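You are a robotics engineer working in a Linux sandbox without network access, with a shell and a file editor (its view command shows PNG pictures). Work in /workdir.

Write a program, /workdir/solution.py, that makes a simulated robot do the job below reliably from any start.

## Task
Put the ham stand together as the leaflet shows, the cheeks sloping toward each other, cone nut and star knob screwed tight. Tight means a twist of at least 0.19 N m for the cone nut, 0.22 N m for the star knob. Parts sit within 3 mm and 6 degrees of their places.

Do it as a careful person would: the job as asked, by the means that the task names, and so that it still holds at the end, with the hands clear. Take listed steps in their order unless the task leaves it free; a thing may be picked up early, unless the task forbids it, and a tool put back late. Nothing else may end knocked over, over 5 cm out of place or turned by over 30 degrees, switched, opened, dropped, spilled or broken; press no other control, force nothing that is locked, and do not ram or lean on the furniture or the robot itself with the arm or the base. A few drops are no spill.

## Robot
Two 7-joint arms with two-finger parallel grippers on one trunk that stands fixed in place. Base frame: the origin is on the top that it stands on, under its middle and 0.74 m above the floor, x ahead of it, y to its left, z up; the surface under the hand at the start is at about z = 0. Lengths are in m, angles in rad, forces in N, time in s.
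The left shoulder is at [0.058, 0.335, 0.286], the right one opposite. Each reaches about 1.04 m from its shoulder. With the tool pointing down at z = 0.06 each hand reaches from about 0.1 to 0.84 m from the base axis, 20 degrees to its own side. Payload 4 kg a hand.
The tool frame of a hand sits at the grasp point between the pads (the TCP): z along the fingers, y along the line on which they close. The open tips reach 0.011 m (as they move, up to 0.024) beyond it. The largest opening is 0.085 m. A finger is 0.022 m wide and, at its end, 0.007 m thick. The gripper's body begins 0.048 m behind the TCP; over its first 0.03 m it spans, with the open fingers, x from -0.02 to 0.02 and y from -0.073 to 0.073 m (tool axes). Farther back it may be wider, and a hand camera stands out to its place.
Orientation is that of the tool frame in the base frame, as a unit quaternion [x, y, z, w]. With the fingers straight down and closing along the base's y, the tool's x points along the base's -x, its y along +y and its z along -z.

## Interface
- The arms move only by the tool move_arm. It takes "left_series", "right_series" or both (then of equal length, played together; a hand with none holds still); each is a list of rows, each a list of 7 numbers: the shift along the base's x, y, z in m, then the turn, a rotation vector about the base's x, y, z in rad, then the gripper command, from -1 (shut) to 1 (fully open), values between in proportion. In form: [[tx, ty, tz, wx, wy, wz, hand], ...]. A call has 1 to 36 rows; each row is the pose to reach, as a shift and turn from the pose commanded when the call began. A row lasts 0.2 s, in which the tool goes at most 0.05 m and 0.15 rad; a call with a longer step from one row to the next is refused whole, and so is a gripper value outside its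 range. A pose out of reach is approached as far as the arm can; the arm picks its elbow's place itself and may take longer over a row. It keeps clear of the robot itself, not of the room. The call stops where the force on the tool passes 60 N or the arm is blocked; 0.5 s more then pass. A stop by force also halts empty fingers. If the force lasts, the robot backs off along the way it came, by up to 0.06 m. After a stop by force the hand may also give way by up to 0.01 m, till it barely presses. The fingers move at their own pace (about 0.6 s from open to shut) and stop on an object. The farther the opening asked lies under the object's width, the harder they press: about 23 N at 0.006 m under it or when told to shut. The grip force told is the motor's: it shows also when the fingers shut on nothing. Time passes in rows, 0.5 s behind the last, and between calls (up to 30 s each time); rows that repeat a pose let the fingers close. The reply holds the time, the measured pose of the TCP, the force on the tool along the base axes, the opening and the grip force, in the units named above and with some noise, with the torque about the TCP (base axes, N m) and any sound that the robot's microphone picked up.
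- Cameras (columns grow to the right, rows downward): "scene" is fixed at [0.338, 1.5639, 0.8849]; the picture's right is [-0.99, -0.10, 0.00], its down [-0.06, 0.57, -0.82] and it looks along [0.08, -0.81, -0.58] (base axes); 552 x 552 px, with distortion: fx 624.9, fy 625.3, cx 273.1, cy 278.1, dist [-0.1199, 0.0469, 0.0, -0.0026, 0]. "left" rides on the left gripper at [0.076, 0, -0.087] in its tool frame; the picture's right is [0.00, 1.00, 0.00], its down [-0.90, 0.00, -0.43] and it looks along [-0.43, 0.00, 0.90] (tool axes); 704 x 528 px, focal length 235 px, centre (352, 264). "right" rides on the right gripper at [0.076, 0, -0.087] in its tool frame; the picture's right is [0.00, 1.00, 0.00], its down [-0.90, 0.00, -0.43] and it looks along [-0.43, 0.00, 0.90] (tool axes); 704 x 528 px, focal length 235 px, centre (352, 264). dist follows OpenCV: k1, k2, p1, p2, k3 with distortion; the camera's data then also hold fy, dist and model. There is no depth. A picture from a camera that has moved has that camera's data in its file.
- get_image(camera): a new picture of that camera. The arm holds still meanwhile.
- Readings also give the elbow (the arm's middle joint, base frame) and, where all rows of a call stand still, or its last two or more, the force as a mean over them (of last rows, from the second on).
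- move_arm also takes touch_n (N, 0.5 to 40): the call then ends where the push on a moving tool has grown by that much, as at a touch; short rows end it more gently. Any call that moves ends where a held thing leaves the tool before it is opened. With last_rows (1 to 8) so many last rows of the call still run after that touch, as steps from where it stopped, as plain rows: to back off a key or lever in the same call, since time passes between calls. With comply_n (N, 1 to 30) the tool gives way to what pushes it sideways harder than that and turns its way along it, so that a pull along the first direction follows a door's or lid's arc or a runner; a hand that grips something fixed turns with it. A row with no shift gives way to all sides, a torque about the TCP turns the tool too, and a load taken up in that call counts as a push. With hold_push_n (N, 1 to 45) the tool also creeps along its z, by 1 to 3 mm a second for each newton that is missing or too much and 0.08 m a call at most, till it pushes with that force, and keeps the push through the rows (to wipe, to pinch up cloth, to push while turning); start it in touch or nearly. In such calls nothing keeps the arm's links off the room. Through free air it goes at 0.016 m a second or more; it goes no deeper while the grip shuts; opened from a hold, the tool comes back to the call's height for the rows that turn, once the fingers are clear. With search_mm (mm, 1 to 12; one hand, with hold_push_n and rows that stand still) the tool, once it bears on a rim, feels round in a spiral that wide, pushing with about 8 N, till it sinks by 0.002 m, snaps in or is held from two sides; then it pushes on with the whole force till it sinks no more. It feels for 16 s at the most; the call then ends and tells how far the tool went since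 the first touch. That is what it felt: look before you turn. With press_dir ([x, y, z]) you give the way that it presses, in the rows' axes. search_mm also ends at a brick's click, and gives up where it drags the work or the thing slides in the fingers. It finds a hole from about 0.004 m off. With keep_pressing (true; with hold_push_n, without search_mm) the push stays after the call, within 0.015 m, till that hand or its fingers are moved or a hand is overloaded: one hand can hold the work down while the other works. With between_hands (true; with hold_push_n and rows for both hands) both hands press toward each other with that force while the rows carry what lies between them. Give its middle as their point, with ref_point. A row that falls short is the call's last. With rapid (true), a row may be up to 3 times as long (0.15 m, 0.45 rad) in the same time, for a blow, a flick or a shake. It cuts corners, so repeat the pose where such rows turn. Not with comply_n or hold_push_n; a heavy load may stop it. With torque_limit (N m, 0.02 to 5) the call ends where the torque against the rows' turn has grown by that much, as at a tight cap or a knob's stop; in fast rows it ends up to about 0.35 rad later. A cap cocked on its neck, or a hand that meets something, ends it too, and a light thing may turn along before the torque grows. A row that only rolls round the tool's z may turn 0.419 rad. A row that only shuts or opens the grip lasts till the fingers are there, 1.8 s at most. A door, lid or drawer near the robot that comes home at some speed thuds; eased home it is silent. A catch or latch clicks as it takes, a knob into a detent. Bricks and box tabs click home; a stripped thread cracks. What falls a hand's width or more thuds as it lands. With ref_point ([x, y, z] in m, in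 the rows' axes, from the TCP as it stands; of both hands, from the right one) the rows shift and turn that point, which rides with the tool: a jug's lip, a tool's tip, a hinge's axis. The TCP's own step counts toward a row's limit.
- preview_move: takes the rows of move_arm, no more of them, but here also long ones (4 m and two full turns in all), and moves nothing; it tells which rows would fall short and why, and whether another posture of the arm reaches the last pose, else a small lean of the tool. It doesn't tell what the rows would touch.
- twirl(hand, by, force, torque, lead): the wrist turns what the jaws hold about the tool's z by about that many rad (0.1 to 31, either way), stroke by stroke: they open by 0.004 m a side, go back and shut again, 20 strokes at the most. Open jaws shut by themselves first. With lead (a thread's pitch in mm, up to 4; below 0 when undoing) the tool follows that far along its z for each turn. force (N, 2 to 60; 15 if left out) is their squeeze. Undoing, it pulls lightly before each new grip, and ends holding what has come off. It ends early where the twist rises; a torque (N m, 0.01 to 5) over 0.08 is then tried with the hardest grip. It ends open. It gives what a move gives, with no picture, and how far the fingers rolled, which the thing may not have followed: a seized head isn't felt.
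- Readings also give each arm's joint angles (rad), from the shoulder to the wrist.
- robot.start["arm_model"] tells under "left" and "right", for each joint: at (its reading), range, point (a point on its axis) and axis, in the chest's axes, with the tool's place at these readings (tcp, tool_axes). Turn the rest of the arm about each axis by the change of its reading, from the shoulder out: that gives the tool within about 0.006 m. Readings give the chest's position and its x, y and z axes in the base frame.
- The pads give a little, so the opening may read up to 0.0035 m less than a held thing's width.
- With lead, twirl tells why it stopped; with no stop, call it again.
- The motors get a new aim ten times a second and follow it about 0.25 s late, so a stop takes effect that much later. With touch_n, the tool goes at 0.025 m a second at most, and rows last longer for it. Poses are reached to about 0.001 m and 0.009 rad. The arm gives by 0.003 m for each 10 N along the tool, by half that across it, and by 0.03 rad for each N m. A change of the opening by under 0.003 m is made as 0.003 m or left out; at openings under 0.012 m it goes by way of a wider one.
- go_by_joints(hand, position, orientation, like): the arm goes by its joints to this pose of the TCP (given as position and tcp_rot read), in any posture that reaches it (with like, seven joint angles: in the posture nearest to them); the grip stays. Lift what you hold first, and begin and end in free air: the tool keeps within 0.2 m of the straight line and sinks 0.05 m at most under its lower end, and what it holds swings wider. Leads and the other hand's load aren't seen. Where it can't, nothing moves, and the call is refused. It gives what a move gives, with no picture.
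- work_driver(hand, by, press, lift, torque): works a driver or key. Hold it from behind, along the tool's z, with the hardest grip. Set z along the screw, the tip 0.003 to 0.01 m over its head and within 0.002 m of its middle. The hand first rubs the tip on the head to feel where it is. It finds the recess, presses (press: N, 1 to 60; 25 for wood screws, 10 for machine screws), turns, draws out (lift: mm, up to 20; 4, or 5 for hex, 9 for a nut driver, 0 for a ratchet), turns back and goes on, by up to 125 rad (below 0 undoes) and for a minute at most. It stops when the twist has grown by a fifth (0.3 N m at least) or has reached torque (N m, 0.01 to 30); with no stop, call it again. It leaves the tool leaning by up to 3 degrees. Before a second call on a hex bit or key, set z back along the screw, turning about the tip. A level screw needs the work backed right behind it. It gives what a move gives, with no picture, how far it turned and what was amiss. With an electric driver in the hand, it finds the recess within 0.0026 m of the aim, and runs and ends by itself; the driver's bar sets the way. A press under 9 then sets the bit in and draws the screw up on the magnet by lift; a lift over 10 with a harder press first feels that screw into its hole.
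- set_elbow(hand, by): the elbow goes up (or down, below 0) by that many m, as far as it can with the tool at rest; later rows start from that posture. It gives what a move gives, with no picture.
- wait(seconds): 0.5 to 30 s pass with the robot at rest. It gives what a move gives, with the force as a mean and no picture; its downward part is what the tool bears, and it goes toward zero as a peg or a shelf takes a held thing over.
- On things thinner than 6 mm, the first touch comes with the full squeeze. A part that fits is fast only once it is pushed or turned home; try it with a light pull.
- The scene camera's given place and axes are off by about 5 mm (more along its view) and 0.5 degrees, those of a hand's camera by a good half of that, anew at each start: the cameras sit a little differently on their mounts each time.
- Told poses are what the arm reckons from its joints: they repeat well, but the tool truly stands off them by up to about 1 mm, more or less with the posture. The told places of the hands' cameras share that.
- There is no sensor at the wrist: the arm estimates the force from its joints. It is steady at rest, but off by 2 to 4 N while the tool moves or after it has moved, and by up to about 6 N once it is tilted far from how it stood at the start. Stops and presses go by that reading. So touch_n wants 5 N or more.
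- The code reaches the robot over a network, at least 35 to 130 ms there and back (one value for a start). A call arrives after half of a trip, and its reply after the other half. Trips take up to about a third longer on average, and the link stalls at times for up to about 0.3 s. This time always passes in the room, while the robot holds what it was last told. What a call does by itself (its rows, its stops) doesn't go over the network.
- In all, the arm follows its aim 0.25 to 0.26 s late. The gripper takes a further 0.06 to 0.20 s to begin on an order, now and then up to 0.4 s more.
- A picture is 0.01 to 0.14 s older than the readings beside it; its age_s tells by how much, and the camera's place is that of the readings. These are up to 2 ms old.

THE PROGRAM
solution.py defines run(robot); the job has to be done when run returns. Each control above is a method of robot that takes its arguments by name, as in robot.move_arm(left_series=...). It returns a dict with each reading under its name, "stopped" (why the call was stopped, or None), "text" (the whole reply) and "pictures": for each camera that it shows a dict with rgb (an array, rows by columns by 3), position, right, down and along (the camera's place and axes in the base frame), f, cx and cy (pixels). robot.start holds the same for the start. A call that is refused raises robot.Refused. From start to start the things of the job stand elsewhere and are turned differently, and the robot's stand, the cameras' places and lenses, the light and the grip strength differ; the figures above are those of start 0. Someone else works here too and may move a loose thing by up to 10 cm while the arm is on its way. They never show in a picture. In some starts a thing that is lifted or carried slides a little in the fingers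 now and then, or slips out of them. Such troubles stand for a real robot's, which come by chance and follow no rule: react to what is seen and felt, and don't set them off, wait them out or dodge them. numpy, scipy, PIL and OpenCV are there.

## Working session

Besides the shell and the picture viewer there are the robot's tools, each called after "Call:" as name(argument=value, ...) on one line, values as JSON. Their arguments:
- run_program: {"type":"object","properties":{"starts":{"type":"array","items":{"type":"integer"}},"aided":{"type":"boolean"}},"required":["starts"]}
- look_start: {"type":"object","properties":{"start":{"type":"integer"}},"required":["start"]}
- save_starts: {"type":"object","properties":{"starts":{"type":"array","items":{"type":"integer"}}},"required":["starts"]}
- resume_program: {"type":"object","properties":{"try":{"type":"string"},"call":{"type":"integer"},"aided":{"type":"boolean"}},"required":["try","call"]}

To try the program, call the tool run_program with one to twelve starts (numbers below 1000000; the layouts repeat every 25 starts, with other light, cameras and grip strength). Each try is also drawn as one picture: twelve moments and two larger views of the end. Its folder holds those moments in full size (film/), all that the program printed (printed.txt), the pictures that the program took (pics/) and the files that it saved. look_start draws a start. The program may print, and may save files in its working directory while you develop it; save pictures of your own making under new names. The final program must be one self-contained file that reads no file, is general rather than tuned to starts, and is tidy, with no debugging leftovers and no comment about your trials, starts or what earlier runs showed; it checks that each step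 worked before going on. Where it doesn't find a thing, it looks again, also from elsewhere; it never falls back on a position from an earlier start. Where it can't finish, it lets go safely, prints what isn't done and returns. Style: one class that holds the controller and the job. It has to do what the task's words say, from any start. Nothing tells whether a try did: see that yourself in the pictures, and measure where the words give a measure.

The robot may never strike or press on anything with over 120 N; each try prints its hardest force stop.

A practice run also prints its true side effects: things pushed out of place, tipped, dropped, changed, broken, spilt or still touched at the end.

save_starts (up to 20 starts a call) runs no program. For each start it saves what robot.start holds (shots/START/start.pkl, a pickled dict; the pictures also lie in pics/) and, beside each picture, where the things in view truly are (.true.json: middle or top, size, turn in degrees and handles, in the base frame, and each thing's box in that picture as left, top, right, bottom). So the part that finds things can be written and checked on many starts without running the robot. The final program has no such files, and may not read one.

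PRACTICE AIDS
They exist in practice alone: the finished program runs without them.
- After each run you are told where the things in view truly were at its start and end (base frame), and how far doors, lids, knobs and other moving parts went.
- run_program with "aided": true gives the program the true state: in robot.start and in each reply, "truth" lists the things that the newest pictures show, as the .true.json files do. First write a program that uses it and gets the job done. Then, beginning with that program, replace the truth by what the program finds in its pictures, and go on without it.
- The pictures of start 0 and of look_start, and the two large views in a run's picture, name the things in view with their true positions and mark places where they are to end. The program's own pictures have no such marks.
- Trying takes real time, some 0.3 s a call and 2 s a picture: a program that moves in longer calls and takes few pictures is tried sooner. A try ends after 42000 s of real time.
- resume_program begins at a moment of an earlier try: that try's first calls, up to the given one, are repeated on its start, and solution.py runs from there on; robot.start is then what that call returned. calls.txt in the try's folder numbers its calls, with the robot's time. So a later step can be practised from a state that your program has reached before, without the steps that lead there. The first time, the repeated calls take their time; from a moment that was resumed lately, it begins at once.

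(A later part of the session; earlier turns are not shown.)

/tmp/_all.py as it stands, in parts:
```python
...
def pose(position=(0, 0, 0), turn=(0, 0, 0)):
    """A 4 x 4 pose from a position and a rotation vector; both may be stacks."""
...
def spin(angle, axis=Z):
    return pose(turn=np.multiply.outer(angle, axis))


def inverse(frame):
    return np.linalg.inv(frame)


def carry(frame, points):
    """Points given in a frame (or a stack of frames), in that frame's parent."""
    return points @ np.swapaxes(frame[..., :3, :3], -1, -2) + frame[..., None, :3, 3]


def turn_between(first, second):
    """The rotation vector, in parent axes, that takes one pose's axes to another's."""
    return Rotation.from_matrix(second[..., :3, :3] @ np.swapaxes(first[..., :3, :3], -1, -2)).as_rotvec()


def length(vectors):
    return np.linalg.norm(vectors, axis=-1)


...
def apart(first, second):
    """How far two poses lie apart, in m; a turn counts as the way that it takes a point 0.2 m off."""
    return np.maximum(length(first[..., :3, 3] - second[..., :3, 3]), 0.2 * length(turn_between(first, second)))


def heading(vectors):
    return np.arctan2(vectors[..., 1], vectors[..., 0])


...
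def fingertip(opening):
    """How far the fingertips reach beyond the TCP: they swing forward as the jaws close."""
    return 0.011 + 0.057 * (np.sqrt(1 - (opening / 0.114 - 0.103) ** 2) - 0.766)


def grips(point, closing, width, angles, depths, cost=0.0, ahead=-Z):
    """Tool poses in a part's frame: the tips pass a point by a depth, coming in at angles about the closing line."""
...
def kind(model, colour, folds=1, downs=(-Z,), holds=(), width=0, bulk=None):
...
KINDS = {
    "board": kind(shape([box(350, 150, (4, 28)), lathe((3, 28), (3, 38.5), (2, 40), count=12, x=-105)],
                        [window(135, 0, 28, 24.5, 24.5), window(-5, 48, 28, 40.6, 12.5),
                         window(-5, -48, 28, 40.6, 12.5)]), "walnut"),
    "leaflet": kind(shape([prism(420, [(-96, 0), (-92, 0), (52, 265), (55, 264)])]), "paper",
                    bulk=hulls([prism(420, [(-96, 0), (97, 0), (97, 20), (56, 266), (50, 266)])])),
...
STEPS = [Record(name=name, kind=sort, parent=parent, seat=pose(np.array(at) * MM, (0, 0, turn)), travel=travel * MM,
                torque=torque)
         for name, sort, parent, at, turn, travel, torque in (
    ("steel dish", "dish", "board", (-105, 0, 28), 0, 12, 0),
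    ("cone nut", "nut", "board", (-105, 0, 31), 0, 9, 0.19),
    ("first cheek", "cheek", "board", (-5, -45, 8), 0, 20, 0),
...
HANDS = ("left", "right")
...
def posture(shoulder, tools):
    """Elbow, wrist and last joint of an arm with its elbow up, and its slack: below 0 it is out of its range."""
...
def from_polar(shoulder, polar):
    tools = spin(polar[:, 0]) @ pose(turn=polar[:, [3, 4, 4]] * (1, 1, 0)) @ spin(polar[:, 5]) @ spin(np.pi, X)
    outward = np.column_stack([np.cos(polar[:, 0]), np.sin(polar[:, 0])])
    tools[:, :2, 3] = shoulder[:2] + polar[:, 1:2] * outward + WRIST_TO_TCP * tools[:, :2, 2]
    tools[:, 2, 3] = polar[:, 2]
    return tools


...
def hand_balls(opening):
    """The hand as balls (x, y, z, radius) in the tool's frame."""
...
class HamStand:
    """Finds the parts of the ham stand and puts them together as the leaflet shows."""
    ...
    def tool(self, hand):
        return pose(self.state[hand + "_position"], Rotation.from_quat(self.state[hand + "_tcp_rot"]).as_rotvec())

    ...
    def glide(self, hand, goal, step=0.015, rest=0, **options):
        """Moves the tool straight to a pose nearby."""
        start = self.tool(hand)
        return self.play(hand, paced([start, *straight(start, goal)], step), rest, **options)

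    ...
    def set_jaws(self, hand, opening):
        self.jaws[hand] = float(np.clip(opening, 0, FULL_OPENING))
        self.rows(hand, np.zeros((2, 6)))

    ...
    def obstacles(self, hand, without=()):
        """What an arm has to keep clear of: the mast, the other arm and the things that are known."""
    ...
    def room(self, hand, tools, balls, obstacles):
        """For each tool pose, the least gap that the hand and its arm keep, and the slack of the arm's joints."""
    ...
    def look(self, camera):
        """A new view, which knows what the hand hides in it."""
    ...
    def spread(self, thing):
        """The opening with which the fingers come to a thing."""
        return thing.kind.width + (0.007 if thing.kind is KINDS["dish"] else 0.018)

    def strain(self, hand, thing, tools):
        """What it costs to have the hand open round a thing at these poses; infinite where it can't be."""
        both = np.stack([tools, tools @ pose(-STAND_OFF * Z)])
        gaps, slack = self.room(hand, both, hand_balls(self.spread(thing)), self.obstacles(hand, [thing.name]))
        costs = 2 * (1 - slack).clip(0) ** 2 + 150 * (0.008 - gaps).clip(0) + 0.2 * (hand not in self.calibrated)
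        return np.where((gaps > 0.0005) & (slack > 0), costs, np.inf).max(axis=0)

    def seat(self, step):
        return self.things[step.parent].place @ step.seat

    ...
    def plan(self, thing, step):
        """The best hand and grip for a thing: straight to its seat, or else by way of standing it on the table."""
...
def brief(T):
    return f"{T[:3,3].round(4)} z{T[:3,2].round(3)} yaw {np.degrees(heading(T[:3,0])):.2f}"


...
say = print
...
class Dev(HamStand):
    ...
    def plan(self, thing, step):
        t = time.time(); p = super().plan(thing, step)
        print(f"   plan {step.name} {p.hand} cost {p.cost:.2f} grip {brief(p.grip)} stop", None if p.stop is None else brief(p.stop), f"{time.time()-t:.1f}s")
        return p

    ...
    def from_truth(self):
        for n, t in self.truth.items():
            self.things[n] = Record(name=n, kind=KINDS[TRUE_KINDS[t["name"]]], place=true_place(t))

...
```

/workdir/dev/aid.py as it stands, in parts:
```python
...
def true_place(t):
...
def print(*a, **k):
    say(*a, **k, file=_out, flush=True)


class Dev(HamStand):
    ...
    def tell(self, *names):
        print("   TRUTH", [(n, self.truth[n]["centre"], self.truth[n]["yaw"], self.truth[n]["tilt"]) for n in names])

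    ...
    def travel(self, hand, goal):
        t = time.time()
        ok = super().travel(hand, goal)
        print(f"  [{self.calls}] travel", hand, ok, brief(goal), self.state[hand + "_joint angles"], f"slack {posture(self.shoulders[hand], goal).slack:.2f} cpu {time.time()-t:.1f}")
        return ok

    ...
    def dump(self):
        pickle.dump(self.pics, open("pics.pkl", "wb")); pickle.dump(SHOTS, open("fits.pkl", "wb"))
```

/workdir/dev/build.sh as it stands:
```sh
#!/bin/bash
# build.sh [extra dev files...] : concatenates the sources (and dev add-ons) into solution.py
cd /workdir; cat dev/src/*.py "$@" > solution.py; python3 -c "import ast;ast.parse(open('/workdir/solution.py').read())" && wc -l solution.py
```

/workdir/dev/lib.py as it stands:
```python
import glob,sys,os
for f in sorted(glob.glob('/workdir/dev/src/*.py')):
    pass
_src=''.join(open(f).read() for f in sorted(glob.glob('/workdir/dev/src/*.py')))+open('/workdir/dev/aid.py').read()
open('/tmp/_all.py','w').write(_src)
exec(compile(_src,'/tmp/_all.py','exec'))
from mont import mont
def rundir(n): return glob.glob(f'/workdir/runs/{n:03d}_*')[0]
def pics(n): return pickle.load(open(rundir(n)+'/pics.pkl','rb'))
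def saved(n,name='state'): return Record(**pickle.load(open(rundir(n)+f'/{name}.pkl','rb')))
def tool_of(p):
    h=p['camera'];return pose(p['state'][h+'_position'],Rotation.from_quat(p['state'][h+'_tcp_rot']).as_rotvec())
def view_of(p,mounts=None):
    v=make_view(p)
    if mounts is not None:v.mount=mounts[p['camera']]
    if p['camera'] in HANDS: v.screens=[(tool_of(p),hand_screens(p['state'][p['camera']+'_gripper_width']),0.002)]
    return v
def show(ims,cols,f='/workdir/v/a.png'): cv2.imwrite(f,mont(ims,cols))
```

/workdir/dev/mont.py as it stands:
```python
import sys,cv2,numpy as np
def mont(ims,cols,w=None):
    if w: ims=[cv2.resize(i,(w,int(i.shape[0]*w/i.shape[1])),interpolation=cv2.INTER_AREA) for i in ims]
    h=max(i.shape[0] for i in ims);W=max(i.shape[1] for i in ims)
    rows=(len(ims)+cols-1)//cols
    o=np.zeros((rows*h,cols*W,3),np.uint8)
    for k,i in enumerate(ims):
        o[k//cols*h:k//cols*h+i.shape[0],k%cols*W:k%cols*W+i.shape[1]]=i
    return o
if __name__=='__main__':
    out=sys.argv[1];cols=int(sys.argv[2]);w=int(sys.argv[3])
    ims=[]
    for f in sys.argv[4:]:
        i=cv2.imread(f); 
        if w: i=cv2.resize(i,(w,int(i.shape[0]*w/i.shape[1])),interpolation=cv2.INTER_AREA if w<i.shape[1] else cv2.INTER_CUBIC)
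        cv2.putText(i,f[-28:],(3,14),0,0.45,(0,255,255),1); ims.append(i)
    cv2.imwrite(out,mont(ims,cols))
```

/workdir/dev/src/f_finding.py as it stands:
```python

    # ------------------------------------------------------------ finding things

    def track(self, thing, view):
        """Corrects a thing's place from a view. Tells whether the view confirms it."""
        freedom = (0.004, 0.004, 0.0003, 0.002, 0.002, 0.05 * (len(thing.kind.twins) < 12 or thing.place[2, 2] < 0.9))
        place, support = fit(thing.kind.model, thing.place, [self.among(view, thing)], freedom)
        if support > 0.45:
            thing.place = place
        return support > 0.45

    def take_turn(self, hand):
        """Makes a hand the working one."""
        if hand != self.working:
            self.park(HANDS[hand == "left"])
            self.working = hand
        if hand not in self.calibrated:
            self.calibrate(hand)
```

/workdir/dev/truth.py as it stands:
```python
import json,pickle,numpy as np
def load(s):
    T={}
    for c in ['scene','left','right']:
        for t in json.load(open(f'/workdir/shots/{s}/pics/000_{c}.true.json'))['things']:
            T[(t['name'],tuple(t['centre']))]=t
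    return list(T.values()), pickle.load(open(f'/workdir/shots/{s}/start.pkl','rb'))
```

View /workdir/v/a.png

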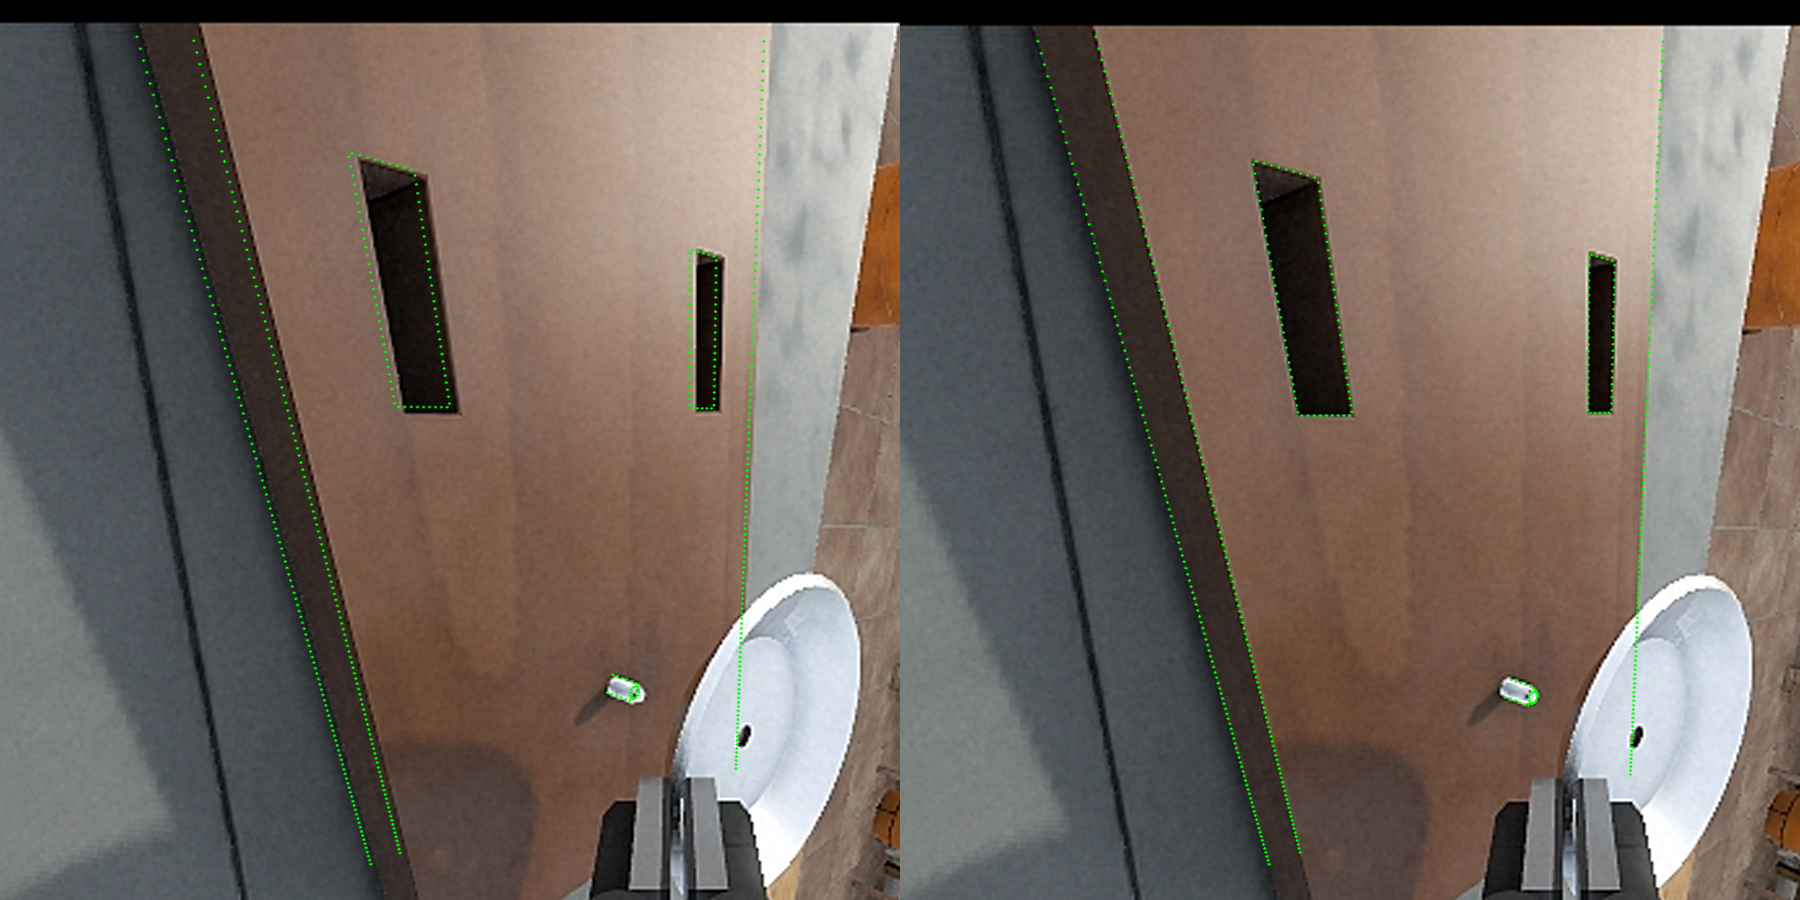

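```bash
cd /workdir; cat > dev/plantest.py <<'EOF'
import sys;sys.path.insert(0,'/workdir/dev')
from lib import *
import lib
from truth import load
class Fake:
    def __init__(s,st): s.start=st
def put(j,hand,T):
    j.state=dict(j.state);j.state[hand+'_position']=T[:3,3];j.state[hand+'_tcp_rot']=Rotation.from_matrix(T[:3,:3]).as_quat();j.state[hand+'_elbow']=posture(j.shoulders[hand],T).elbow
def park(j,h): put(j,h,from_polar(j.shoulders[h],np.array([[1.3 if h=='left' else -1.3,.35,.42,0,0,0]]))[0])
def setup(s):
    T,st=load(s);st=dict(st,truth=T);j=Dev(Fake(st));j.from_truth()
    for h in HANDS: park(j,h)
    j.calibrated={"left" if j.things["board"].place[1,3]>0 else "right"}
    return j
if __name__=='__main__':
  for s in map(int,sys.argv[1:]) if len(sys.argv)>1 else range(25):
    j=setup(s);out=[];used=set();t0=time.time()
    for step in STEPS:
        c=[t for t in j.things.values() if t.kind is KINDS[step.kind] and t.name not in used]
        if not c or step.parent not in j.things: out.append(step.kind+':?');continue
        t=c[0];used.add(t.name);txt=step.kind+':'
        for k in range(3):
            try:p=HamStand.plan(j,t,step)
            except RuntimeError: txt+='FAIL';break
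            T=t.place@p.twin@p.grip
            txt+=f"{p.hand[0]}{p.cost:.1f}/{np.degrees(np.arccos(-T[2,2].clip(-1,1))):.0f}"
            if p.stop is None:break
            t.place=p.stop;txt+='>'
        t.place=j.seat(step);out.append(txt)
    say(s,' '.join(out),f'{time.time()-t0:.0f}s')
EOF
python3 dev/plantest.py
```

```text
0 dish:l2.1/50 nut:FAIL cheek:l0.9/30 cheek:l0.3/15 post:l0.1/0 arm:l1.0/15 knob:l4.3/30>l0.0/0 hoof:l1.9/0 1s
1 dish:FAIL nut:r8.8/45>r1.2/0 cheek:r0.0/0 cheek:r0.0/0 post:r0.0/0 arm:r0.8/0 knob:l4.5/0>r0.1/0 hoof:r2.1/15 2s
2 dish:FAIL nut:FAIL cheek:FAIL cheek:r0.3/0 post:r0.0/0 arm:r0.4/0 knob:? hoof:l1.1/0 1s
3 dish:FAIL nut:r8.1/45>r1.2/0 cheek:FAIL cheek:r4.4/30>r0.0/0 post:r0.0/0 arm:r0.4/0 knob:r0.0/0 hoof:r1.0/0 2s
4 dish:r2.1/50 nut:FAIL cheek:r0.0/0 cheek:r0.2/15 post:r0.0/0 arm:r0.4/0 knob:r4.2/15>r0.0/0 hoof:r2.1/15 2s
5 dish:r2.3/50 nut:r6.8/45>r1.2/0 cheek:r0.0/0 cheek:r0.2/0 post:r0.0/0 arm:r0.4/0 knob:r0.9/0 hoof:r2.1/15 1s
6 dish:r2.1/50 nut:FAIL cheek:r2.3/15 cheek:r0.6/30 post:r0.0/0 arm:r0.8/0 knob:r0.0/0 hoof:r1.3/15 1s
7 dish:r2.1/50 nut:FAIL cheek:r0.5/30 cheek:r0.0/0 post:r0.0/0 arm:r0.4/0 knob:r0.0/0 hoof:r2.1/15 1s
8 dish:r2.1/50 nut:FAIL cheek:r0.5/30 cheek:r0.0/0 post:r0.0/0 arm:r0.4/0 knob:r0.0/0 hoof:r2.1/15 1s
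9 dish:l2.5/50 nut:l8.0/45>r1.2/0 cheek:r3.6/45 cheek:r0.0/0 post:r0.0/0 arm:r5.4/15>r1.0/0 knob:r1.2/0 hoof:r1.6/0 1s
10 dish:r2.1/50 nut:FAIL cheek:r0.0/0 cheek:r0.0/0 post:r0.5/30 arm:r0.4/0 knob:r0.0/0 hoof:r2.1/15 1s
11 dish:FAIL nut:FAIL cheek:r0.4/15 cheek:FAIL post:r0.0/0 arm:r0.4/0 knob:r0.0/0 hoof:r2.0/0 1s
12 dish:r2.1/50 nut:r6.8/45>r1.2/0 cheek:r0.5/30 cheek:r0.1/0 post:r0.0/0 arm:r0.4/0 knob:r0.0/0 hoof:r2.1/0 1s
13 dish:FAIL nut:FAIL cheek:r0.5/30 cheek:r0.0/0 post:r0.0/0 arm:r0.4/0 knob:r0.0/0 hoof:r2.1/15 1s
14 dish:r2.1/50 nut:FAIL cheek:FAIL cheek:FAIL post:r0.0/0 arm:r0.4/0 knob:r0.5/0 hoof:r2.1/15 2s
15 dish:FAIL nut:FAIL cheek:FAIL cheek:FAIL post:r0.0/0 arm:r0.4/0 knob:r0.0/0 hoof:r1.3/15 2s
16 dish:r2.1/50 nut:FAIL cheek:r0.0/0 cheek:r0.4/15 post:r0.2/15 arm:r2.3/15 knob:r0.1/0 hoof:r1.0/0 1s
17 dish:r2.1/50 nut:FAIL cheek:r0.0/0 cheek:r0.0/0 post:r0.0/0 arm:r0.6/0 knob:r0.0/0 hoof:r1.3/15 1s
18 dish:r2.1/50 nut:FAIL cheek:r0.0/0 cheek:r0.0/0 post:r0.0/0 arm:r0.4/0 knob:r0.3/0 hoof:r1.7/0 1s
19 dish:r2.1/50 nut:FAIL cheek:r0.0/0 cheek:r1.1/30 post:r0.0/0 arm:r1.7/15 knob:r0.0/0 hoof:r1.3/15 1s
20 dish:r2.1/50 nut:FAIL cheek:r0.2/15 cheek:r0.0/0 post:r0.0/0 arm:r0.4/0 knob:r1.0/0 hoof:r1.3/15 1s
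21 dish:r2.1/50 nut:FAIL cheek:r0.0/0 cheek:r0.6/30 post:r0.0/0 arm:r0.6/0 knob:r0.0/0 hoof:r1.1/0 1s
22 dish:r2.1/50 nut:FAIL cheek:r0.0/0 cheek:r1.5/45 post:r0.0/0 arm:r1.0/0 knob:r0.0/0 hoof:r2.1/15 1s
23 dish:r2.1/50 nut:FAIL cheek:FAIL cheek:r0.0/0 post:r0.0/0 arm:r0.4/0 knob:r0.3/0 hoof:r2.1/15 1s
24 dish:l2.1/50 nut:FAIL cheek:l0.3/15 cheek:l0.2/15 post:l0.5/30 arm:l1.7/30 knob:l4.6/15>l0.3/0 hoof:r6.0/15>l0.7/0 2s
```

```bash
cd /workdir; cat > /tmp/t.py <<'EOF'
import sys;sys.path.insert(0,'/workdir/dev')
from plantest import *
j=setup(8);t=j.things['nut'];K=t.kind
tools=t.place@K.twins[:,None]@K.grips
g,sl=j.room('right',tools,hand_balls(j.spread(t)),j.obstacles('right',['nut']))
st=pose((.45,-.1,0))@spin(np.arange(12)*np.pi/6)[:,None]@K.grips
g2,sl2=j.room('right',st,hand_balls(j.spread(t)),[])
for k in range(0,len(K.grips),2): say(k,brief(K.grips[k]),(g[:,k].max()*1000).round(1),(g2[:,k].max()*1000).round(1))
say(fingertip(np.array([0,.0265,.045,.085])))
for s in range(25):
    j=setup(s);h='left' if s in(0,24) else 'right'
    def d(t):
        v=carry(t.place,t.kind.middle[None])[0]-j.shoulders[h];ax=t.place[:3,2] if t.name=='nut' else t.place[:3,0]
        return f"{t.name}:{length(v[:2]):.2f}/{np.degrees((heading(ax)-heading(v)+np.pi)%(2*np.pi)-np.pi):.0f}"
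    say(s,[d(t) for t in j.things.values() if t.name[:3] in('nut','che','dis')])
EOF
python3 /tmp/t.py
```

```text
0 [0.     0.     0.0278] z[ 0.  0. -1.] yaw 180.00 -1000.0 5.9
2 [0.013  0.     0.0265] z[-0.707  0.    -0.707] yaw 180.00 -1000.0 3.5
4 [-0.013   0.      0.0265] z[ 0.707  0.    -0.707] yaw 180.00 -1000.0 3.5
6 [0.0128 0.     0.0184] z[-0.866  0.    -0.5  ] yaw 180.00 -3.6 -1.6
8 [0.0163 0.     0.0204] z[-0.866  0.    -0.5  ] yaw 180.00 -2.0 0.4
10 [-0.0128  0.      0.0184] z[ 0.866  0.    -0.5  ] yaw 180.00 -3.6 -32.0
12 [-0.0163  0.      0.0204] z[ 0.866  0.    -0.5  ] yaw 180.00 -2.0 -30.0
14 [0.0143 0.     0.0148] z[-0.966  0.    -0.259] yaw 180.00 3.6 -25.3
16 [0.0182 0.     0.0159] z[-0.966  0.    -0.259] yaw 180.00 7.5 -24.2
18 [-0.0143  0.      0.0148] z[ 0.966  0.    -0.259] yaw 180.00 3.6 -66.7
20 [-0.0182  0.      0.0159] z[ 0.966  0.    -0.259] yaw 180.00 7.5 -65.7
22 [0.0148 0.     0.011 ] z[-1.  0. -0.] yaw 180.00 6.1 -55.0
24 [0.0188 0.     0.011 ] z[-1.  0. -0.] yaw 180.00 10.1 -55.0
26 [-0.0148  0.      0.011 ] z[ 1.  0. -0.] yaw 180.00 6.1 -98.0
28 [-0.0188  0.      0.011 ] z[ 1.  0. -0.] yaw 180.00 10.1 -98.0
30 [0.0143 0.     0.0072] z[-0.966  0.     0.259] yaw -0.00 3.6 -130.5
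32 [0.0182 0.     0.0061] z[-0.966  0.     0.259] yaw -0.00 7.5 -131.5
34 [-0.0143  0.      0.0072] z[0.966 0.    0.259] yaw 0.00 3.6 -130.5
36 [-0.0182  0.      0.0061] z[0.966 0.    0.259] yaw 0.00 7.5 -131.5
38 [0.0128 0.     0.0036] z[-0.866  0.     0.5  ] yaw -0.00 -5.4 -1000.0
40 [0.0163 0.     0.0016] z[-0.866  0.     0.5  ] yaw -0.00 -2.0 -1000.0
42 [-0.0128  0.      0.0036] z[0.866 0.    0.5  ] yaw 0.00 -5.4 -1000.0
44 [-0.0163  0.      0.0016] z[0.866 0.    0.5  ] yaw 0.00 -2.0 -1000.0
46 [0.0105 0.     0.0005] z[-0.707  0.     0.707] yaw -0.00 -12.2 -1000.0
48 [ 0.0133  0.     -0.0023] z[-0.707  0.     0.707] yaw -0.00 -9.8 -1000.0
50 [-0.0105  0.      0.0005] z[0.707 0.    0.707] yaw 0.00 -22.4 -1000.0
52 [-0.0133  0.     -0.0023] z[0.707 0.    0.707] yaw 0.00 -19.9 -1000.0
[0.024  0.0239 0.0219 0.011 ]
0 ['cheek0:0.79/-123', 'cheek1:0.73/-115', 'dish:0.56/4', 'nut:0.69/-180']
1 ['cheek0:0.61/-98', 'cheek1:0.67/-53', 'dish:0.70/-144', 'nut:0.48/130']
2 ['cheek0:0.80/-36', 'cheek1:0.37/99', 'dish:0.60/69', 'nut:0.75/95']
3 ['cheek0:0.80/-12', 'cheek1:0.40/49', 'dish:0.68/53', 'nut:0.78/113']
4 ['cheek0:0.47/-106', 'cheek1:0.71/21', 'dish:0.79/-102', 'nut:0.63/-172']
5 ['cheek0:0.52/61', 'cheek1:0.69/-23', 'dish:0.84/-126', 'nut:0.62/82']
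6 ['cheek0:0.71/-162', 'cheek1:0.77/-74', 'dish:0.37/70', 'nut:0.56/-3']
7 ['cheek0:0.81/104', 'cheek1:0.62/-42', 'dish:0.72/-67', 'nut:0.92/-44']
8 ['cheek0:0.82/-110', 'cheek1:0.62/-81', 'dish:0.71/167', 'nut:0.56/-16']
9 ['cheek0:0.82/-32', 'cheek1:0.62/-41', 'dish:0.38/-93', 'nut:0.46/147']
10 ['cheek0:0.46/-39', 'cheek1:0.61/-166', 'dish:0.74/63', 'nut:0.86/88']
11 ['cheek0:0.56/76', 'cheek1:0.84/-21', 'dish:0.80/-116', 'nut:0.58/131']
12 ['cheek0:0.79/-65', 'cheek1:0.35/132', 'dish:0.73/139', 'nut:0.52/77']
13 ['cheek0:0.79/99', 'cheek1:0.63/121', 'dish:0.68/146', 'nut:0.75/179']
14 ['cheek0:0.85/172', 'cheek1:0.85/26', 'dish:0.67/151', 'nut:0.69/-159']
15 ['cheek0:0.82/-120', 'cheek1:0.78/107', 'dish:0.47/-109', 'nut:0.66/55']
16 ['cheek0:0.46/-6', 'cheek1:0.78/-112', 'dish:0.64/162', 'nut:0.76/14']
17 ['cheek0:0.61/-105', 'cheek1:0.49/-119', 'dish:0.81/-37', 'nut:0.45/-109']
18 ['cheek0:0.66/-37', 'cheek1:0.68/-41', 'dish:0.76/-34', 'nut:0.67/-65']
19 ['cheek0:0.46/-136', 'cheek1:0.71/-169', 'dish:0.82/55', 'nut:0.61/-150']
20 ['cheek0:0.63/-118', 'cheek1:0.62/-98', 'dish:0.74/-65', 'nut:0.86/-49']
21 ['cheek0:0.51/27', 'cheek1:0.81/105', 'dish:0.70/-51', 'nut:0.61/-170']
22 ['cheek0:0.60/-144', 'cheek1:0.81/-36', 'dish:0.73/69', 'nut:0.90/6']
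23 ['cheek0:0.84/6', 'cheek1:0.53/173', 'dish:0.73/26', 'nut:0.68/-4']
24 ['cheek0:0.44/25', 'cheek1:0.31/64', 'dish:0.58/179', 'nut:0.40/-137']
```

```bash
cd /workdir; python3 - <<'EOF'
p='/workdir/dev/src/f_finding.py';s=open(p).read()
s=s.replace("(0.004, 0.004, 0.0003, 0.002, 0.002, 0.05 *","(0.004, 0.004, 0.002, 0.01, 0.01, 0.05 *")
open(p,'w').write(s)
EOF
cat > dev/x1.py <<'EOF'


def run(robot):
    j = Dev(robot); Dev.trace = True
    try:
        j.from_truth()
        hand = "right"
        j.take_turn(hand); j.from_truth()
        t = j.things["dish"]; K = t.kind
        for ang, r, z, op in [(0, 36.5, 6, 0.024), (25, 40.5, 7.5, 0.015), (0, 38, 8, 0.022), (-20, 33, 9, 0.03)]:
            a = np.radians(ang); ahead = np.array([-np.sin(a), 0, -np.cos(a)]); cl = np.array([np.cos(a), 0, -np.sin(a)])
            G = np.array([g for g, _ in grips((r, 0, z), cl, 5, (0,), (0,), ahead=ahead)])
            for k in range(2):
                t.place = true_place(j.truth["dish"])
                tools = (t.place @ K.twins[:, None] @ G).reshape(-1, 4, 4)
                c = j.strain(hand, t, tools) + 0.3 * length(turn_between(j.tool(hand), tools)); i = c.argmin(); print("ANG", ang, c[i])
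                g = inverse(t.place) @ tools[i]
                j.set_jaws(hand, .06); j.travel(hand, tools[i] @ pose(-0.08 * Z)); v = j.look(hand)
                if apart(true_place(j.truth["dish"]), t.place) < .003: break
            j.track(t, v); T = t.place @ g
            j.set_jaws(hand, op); j.glide(hand, T, touch_n=10); j.look(hand); j.tell("dish")
            Dev.loud = True
            j.set_jaws(hand, 0); j.look(hand); j.tell("dish")
            j.glide(hand, pose(0.03 * Z) @ T, 0.004); j.look(hand); j.tell("dish")
            j.glide(hand, pose(0.08 * Z) @ T, 0.008); j.look(hand); j.tell("dish")
            j.glide(hand, pose(0.015 * Z) @ T, touch_n=6)
            j.set_jaws(hand, 0.012); j.set_jaws(hand, op + .01)
            Dev.loud = False
            j.glide(hand, pose(0.08 * Z) @ T); j.look(hand); j.tell("dish")
    finally:
        j.dump()
EOF
dev/build.sh dev/aid.py dev/x1.py
```

```text
1046 solution.py
```

Call:
run_program(starts=[9], aided=true)

```text
start 9: the program ran to its end; ended at 157 s after 105 calls; force stops 0; side effects: none; picture: runs/014_start9/film.png
truly, at the start (base frame, m): ham stand board middle [0.585, -0.256, 0.02], turned -30.0 degrees; stand post middle [0.37, -0.131, 0.1], turned -135.0 degrees; stand arm middle [0.318, -0.285, 0.009], turned 5.0 degrees; hoof rest middle [0.14, -0.032, 0.049], turned 152.0 degrees; side cheek middle [0.852, -0.549, 0.039], turned 133.0 degrees; side cheek middle [0.552, -0.699, 0.039], turned 102.0 degrees; steel dish middle [0.439, -0.389, 0.008], turned -102.0 degrees; cone nut middle [0.491, -0.484, 0.014], turned 127.0 degrees; star knob middle [0.432, -0.066, 0.014], turned 58.0 degrees; leaflet middle [0.266, -0.565, 0.133], turned 139.0 degrees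; parts block middle [0.189, -0.058, 0.013], turned 152.0 degrees; cheek holder middle [0.651, -0.58, 0.013], turned 135.0 degrees
truly, at the end (base frame, m): ham stand board middle [0.585, -0.256, 0.02], turned -30.0 degrees; stand post middle [0.37, -0.131, 0.1], turned -135.0 degrees; stand arm middle [0.318, -0.285, 0.009], turned 5.0 degrees; hoof rest middle [0.14, -0.032, 0.049], turned 152.0 degrees; side cheek middle [0.852, -0.549, 0.039], turned 133.0 degrees; side cheek middle [0.552, -0.699, 0.039], turned 102.0 degrees; steel dish middle [0.456, -0.386, 0.008], turned -102.0 degrees; cone nut middle [0.491, -0.484, 0.014], turned 127.0 degrees; star knob middle [0.432, -0.066, 0.014], turned 58.0 degrees; leaflet middle [0.266, -0.565, 0.133], turned 139.0 degrees; cheek holder middle [0.651, -0.58, 0.013], turned 135.0 degrees; parts block middle [0.189, -0.058, 0.013], turned 152.0 degrees
```

```bash
cd /workdir; cut -c1-220 runs/014*/log.txt | tail -n +7 | grep -v "travel right True" | sed 's/ T \[[^]]*\]//'; cat > /tmp/t.py <<'EOF'
import sys;sys.path.insert(0,'/workdir/dev')
from lib import *
P=pics(14)
ims=[]
for p in P[5:]:
    im=np.ascontiguousarray(p['rgb'][130:400,217:487,::-1]);cv2.putText(im,str(p['call']),(3,14),0,.5,(0,255,255));ims.append(im)
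show(ims,6)
EOF
rm -f v/a.png; python3 /tmp/t.py
```

```text
     fit#0 board 0.82 [ 0.5841 -0.2544 -0.0012] z[0. 0. 1.] yaw -30.19 d [-0.9  1.6  0.8] [ 0.   0.  -0.2]
ANG 0 0.4954565504042433
     fit#1 dish 0.68 [ 0.4379 -0.3873 -0.0003] z[-0.    -0.003  1.   ] yaw -102.00 d [-1.1  1.7 -0.3] [ 0.2 -0.  -0. ]
  [39] move_arm {'touch_n': 10} t 72.9 [0.4748, -0.386, 0.0295] F [-0.7, -1.0, 0.1] w 0.024 0.1 
   TRUTH [('dish', [0.439, -0.389, 0.008], -102.0, 0)]
  [41] move_arm {} t 74.1 [0.4755, -0.386, 0.0331] F [-1.2, -0.4, 6.1] w 0.0122 39.1 
   TRUTH [('dish', [0.437, -0.389, 0.009], -103.0, 2)]
  [43] move_arm {} t 76.6 [0.4726, -0.3855, 0.0577] F [-1.8, 0.1, 2.9] w 0.0064 38.2 
   TRUTH [('dish', [0.437, -0.388, 0.019], -101.0, 22)]
  [45] move_arm {} t 79.0 [0.4759, -0.3847, 0.1094] F [0.0, -0.6, -1.5] w 0.0035 34.7 
   TRUTH [('dish', [0.452, -0.387, 0.056], -97.0, 48)]
  [47] move_arm {'touch_n': 6} t 81.4 [0.4751, -0.3859, 0.0791] F [-0.2, -0.8, 0.6] w 0.0035 35.1 stopped in row 5 (right hand): the force on the tool changed by as much as was asked; the commanded p
  [48] move_arm {} t 82.7 [0.474, -0.3848, 0.078] F [-0.1, -0.5, 0.1] w 0.0122 0.1 
  [49] move_arm {} t 83.9 [0.4741, -0.3848, 0.078] F [-0.1, -0.5, 0.4] w 0.0339 0.0 
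   TRUTH [('dish', [0.446, -0.387, 0.008], -102.0, 0)]
ANG 25 0.9956192554256517
     fit#2 dish 0.76 [ 0.4459 -0.3859 -0.0001] z[-0.003  0.001  1.   ] yaw -102.00 d [-0.1  1.1 -0.1] [-0.1 -0.1  0. ]
  [57] move_arm {'touch_n': 10} t 95.1 [0.4964, -0.3823, 0.0287] F [0.2, -0.7, 0.0] w 0.0147 0.1 
   TRUTH [('dish', [0.446, -0.387, 0.008], -102.0, 0)]
  [59] move_arm {} t 96.3 [0.4967, -0.3837, 0.0309] F [-0.1, -0.3, 2.8] w 0.0064 38.4 
   TRUTH [('dish', [0.448, -0.387, 0.008], -103.0, 1)]
  [61] move_arm {} t 98.9 [0.4964, -0.3821, 0.058] F [1.2, -0.9, -1.6] w 0.0035 35.1 
   TRUTH [('dish', [0.453, -0.385, 0.02], -102.0, 23)]
  [63] move_arm {} t 101.3 [0.496, -0.3836, 0.1097] F [0.7, -0.7, -1.7] w 0.0035 35.1 
   TRUTH [('dish', [0.452, -0.387, 0.072], -101.0, 23)]
  [65] move_arm {'touch_n': 6} t 104.6 [0.4978, -0.3834, 0.0469] F [1.7, 0.2, 3.3] w 0.0045 35.4 
  [66] move_arm {} t 106.6 [0.4975, -0.3833, 0.0472] F [0.7, 0.4, -0.9] w 0.0122 0.2 
  [67] move_arm {} t 107.8 [0.4975, -0.3833, 0.0472] F [0.7, 0.3, -0.8] w 0.025 0.0 
   TRUTH [('dish', [0.451, -0.387, 0.008], -102.0, 0)]
ANG 0 0.14190865865006308
     fit#3 dish 0.67 [ 0.4501 -0.3852 -0.0003] z[-0.001 -0.003  1.   ] yaw -102.00 d [-0.9  1.8 -0.3] [ 0.2 -0.1 -0. ]
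  [75] move_arm {'touch_n': 10} t 119.0 [0.4876, -0.3833, 0.0317] F [2.0, 0.0, -0.2] w 0.0221 0.1 
   TRUTH [('dish', [0.451, -0.387, 0.008], -102.0, 0)]
  [77] move_arm {} t 120.5 [0.4874, -0.3833, 0.0322] F [-0.1, 0.0, 1.8] w 0.0 31.3 stopped in row 2 (right hand): the held thing left the tool; the commanded pose is now the measured one
   TRUTH [('dish', [0.449, -0.386, 0.021], -101.0, 28)]
  [79] move_arm {} t 123.1 [0.4885, -0.3836, 0.0618] F [0.1, -0.5, -1.5] w 0.0 31.0 
   TRUTH [('dish', [0.446, -0.387, 0.008], -102.0, 0)]
  [81] move_arm {} t 125.5 [0.4879, -0.3828, 0.1121] F [1.2, -0.9, -0.9] w 0.0 31.5 
   TRUTH [('dish', [0.446, -0.387, 0.008], -102.0, 0)]
  [83] move_arm {'touch_n': 6} t 128.8 [0.4877, -0.3835, 0.0465] F [0.1, -0.1, 0.4] w 0.0 31.0 
  [84] move_arm {} t 130.0 [0.4876, -0.3836, 0.0466] F [0.1, 0.0, 0.2] w 0.0122 0.1 
  [85] move_arm {} t 131.3 [0.4877, -0.3836, 0.0465] F [0.0, 0.2, 0.2] w 0.032 0.0 
   TRUTH [('dish', [0.446, -0.387, 0.008], -102.0, 0)]
ANG -20 0.5985739984619387
     fit#4 dish 0.68 [ 0.4454 -0.3853 -0.0001] z[-0.001 -0.003  1.   ] yaw -102.00 d [-0.6  1.7 -0.1] [ 0.2 -0.1 -0. ]
  [93] move_arm {'touch_n': 10} t 142.3 [0.42, -0.387, 0.032] F [0.8, 0.1, 1.2] w 0.0301 0.0 
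   TRUTH [('dish', [0.446, -0.387, 0.008], -102.0, 0)]
  [95] move_arm {} t 143.7 [0.4207, -0.3872, 0.0328] F [1.1, -0.1, 1.7] w 0.0 30.5 
   TRUTH [('dish', [0.454, -0.386, 0.019], -101.0, 22)]
  [97] move_arm {} t 146.3 [0.4207, -0.3862, 0.0613] F [0.0, -0.3, -1.1] w 0.0 31.1 
   TRUTH [('dish', [0.456, -0.386, 0.008], -102.0, 0)]
  [99] move_arm {} t 148.8 [0.421, -0.3869, 0.1114] F [0.7, 1.0, 0.2] w 0.0 31.6 
   TRUTH [('dish', [0.456, -0.386, 0.008], -102.0, 0)]
  [101] move_arm {'touch_n': 6} t 152.0 [0.4201, -0.3867, 0.0464] F [1.2, -0.9, 1.3] w 0.0 31.1 
  [102] move_arm {} t 153.4 [0.4201, -0.3866, 0.0464] F [1.3, -0.8, 1.2] w 0.0122 0.1 
  [103] move_arm {} t 154.7 [0.4201, -0.3866, 0.0464] F [1.1, -0.6, 1.2] w 0.04 0.0 
   TRUTH [('dish', [0.456, -0.386, 0.008], -102.0, 0)]
```

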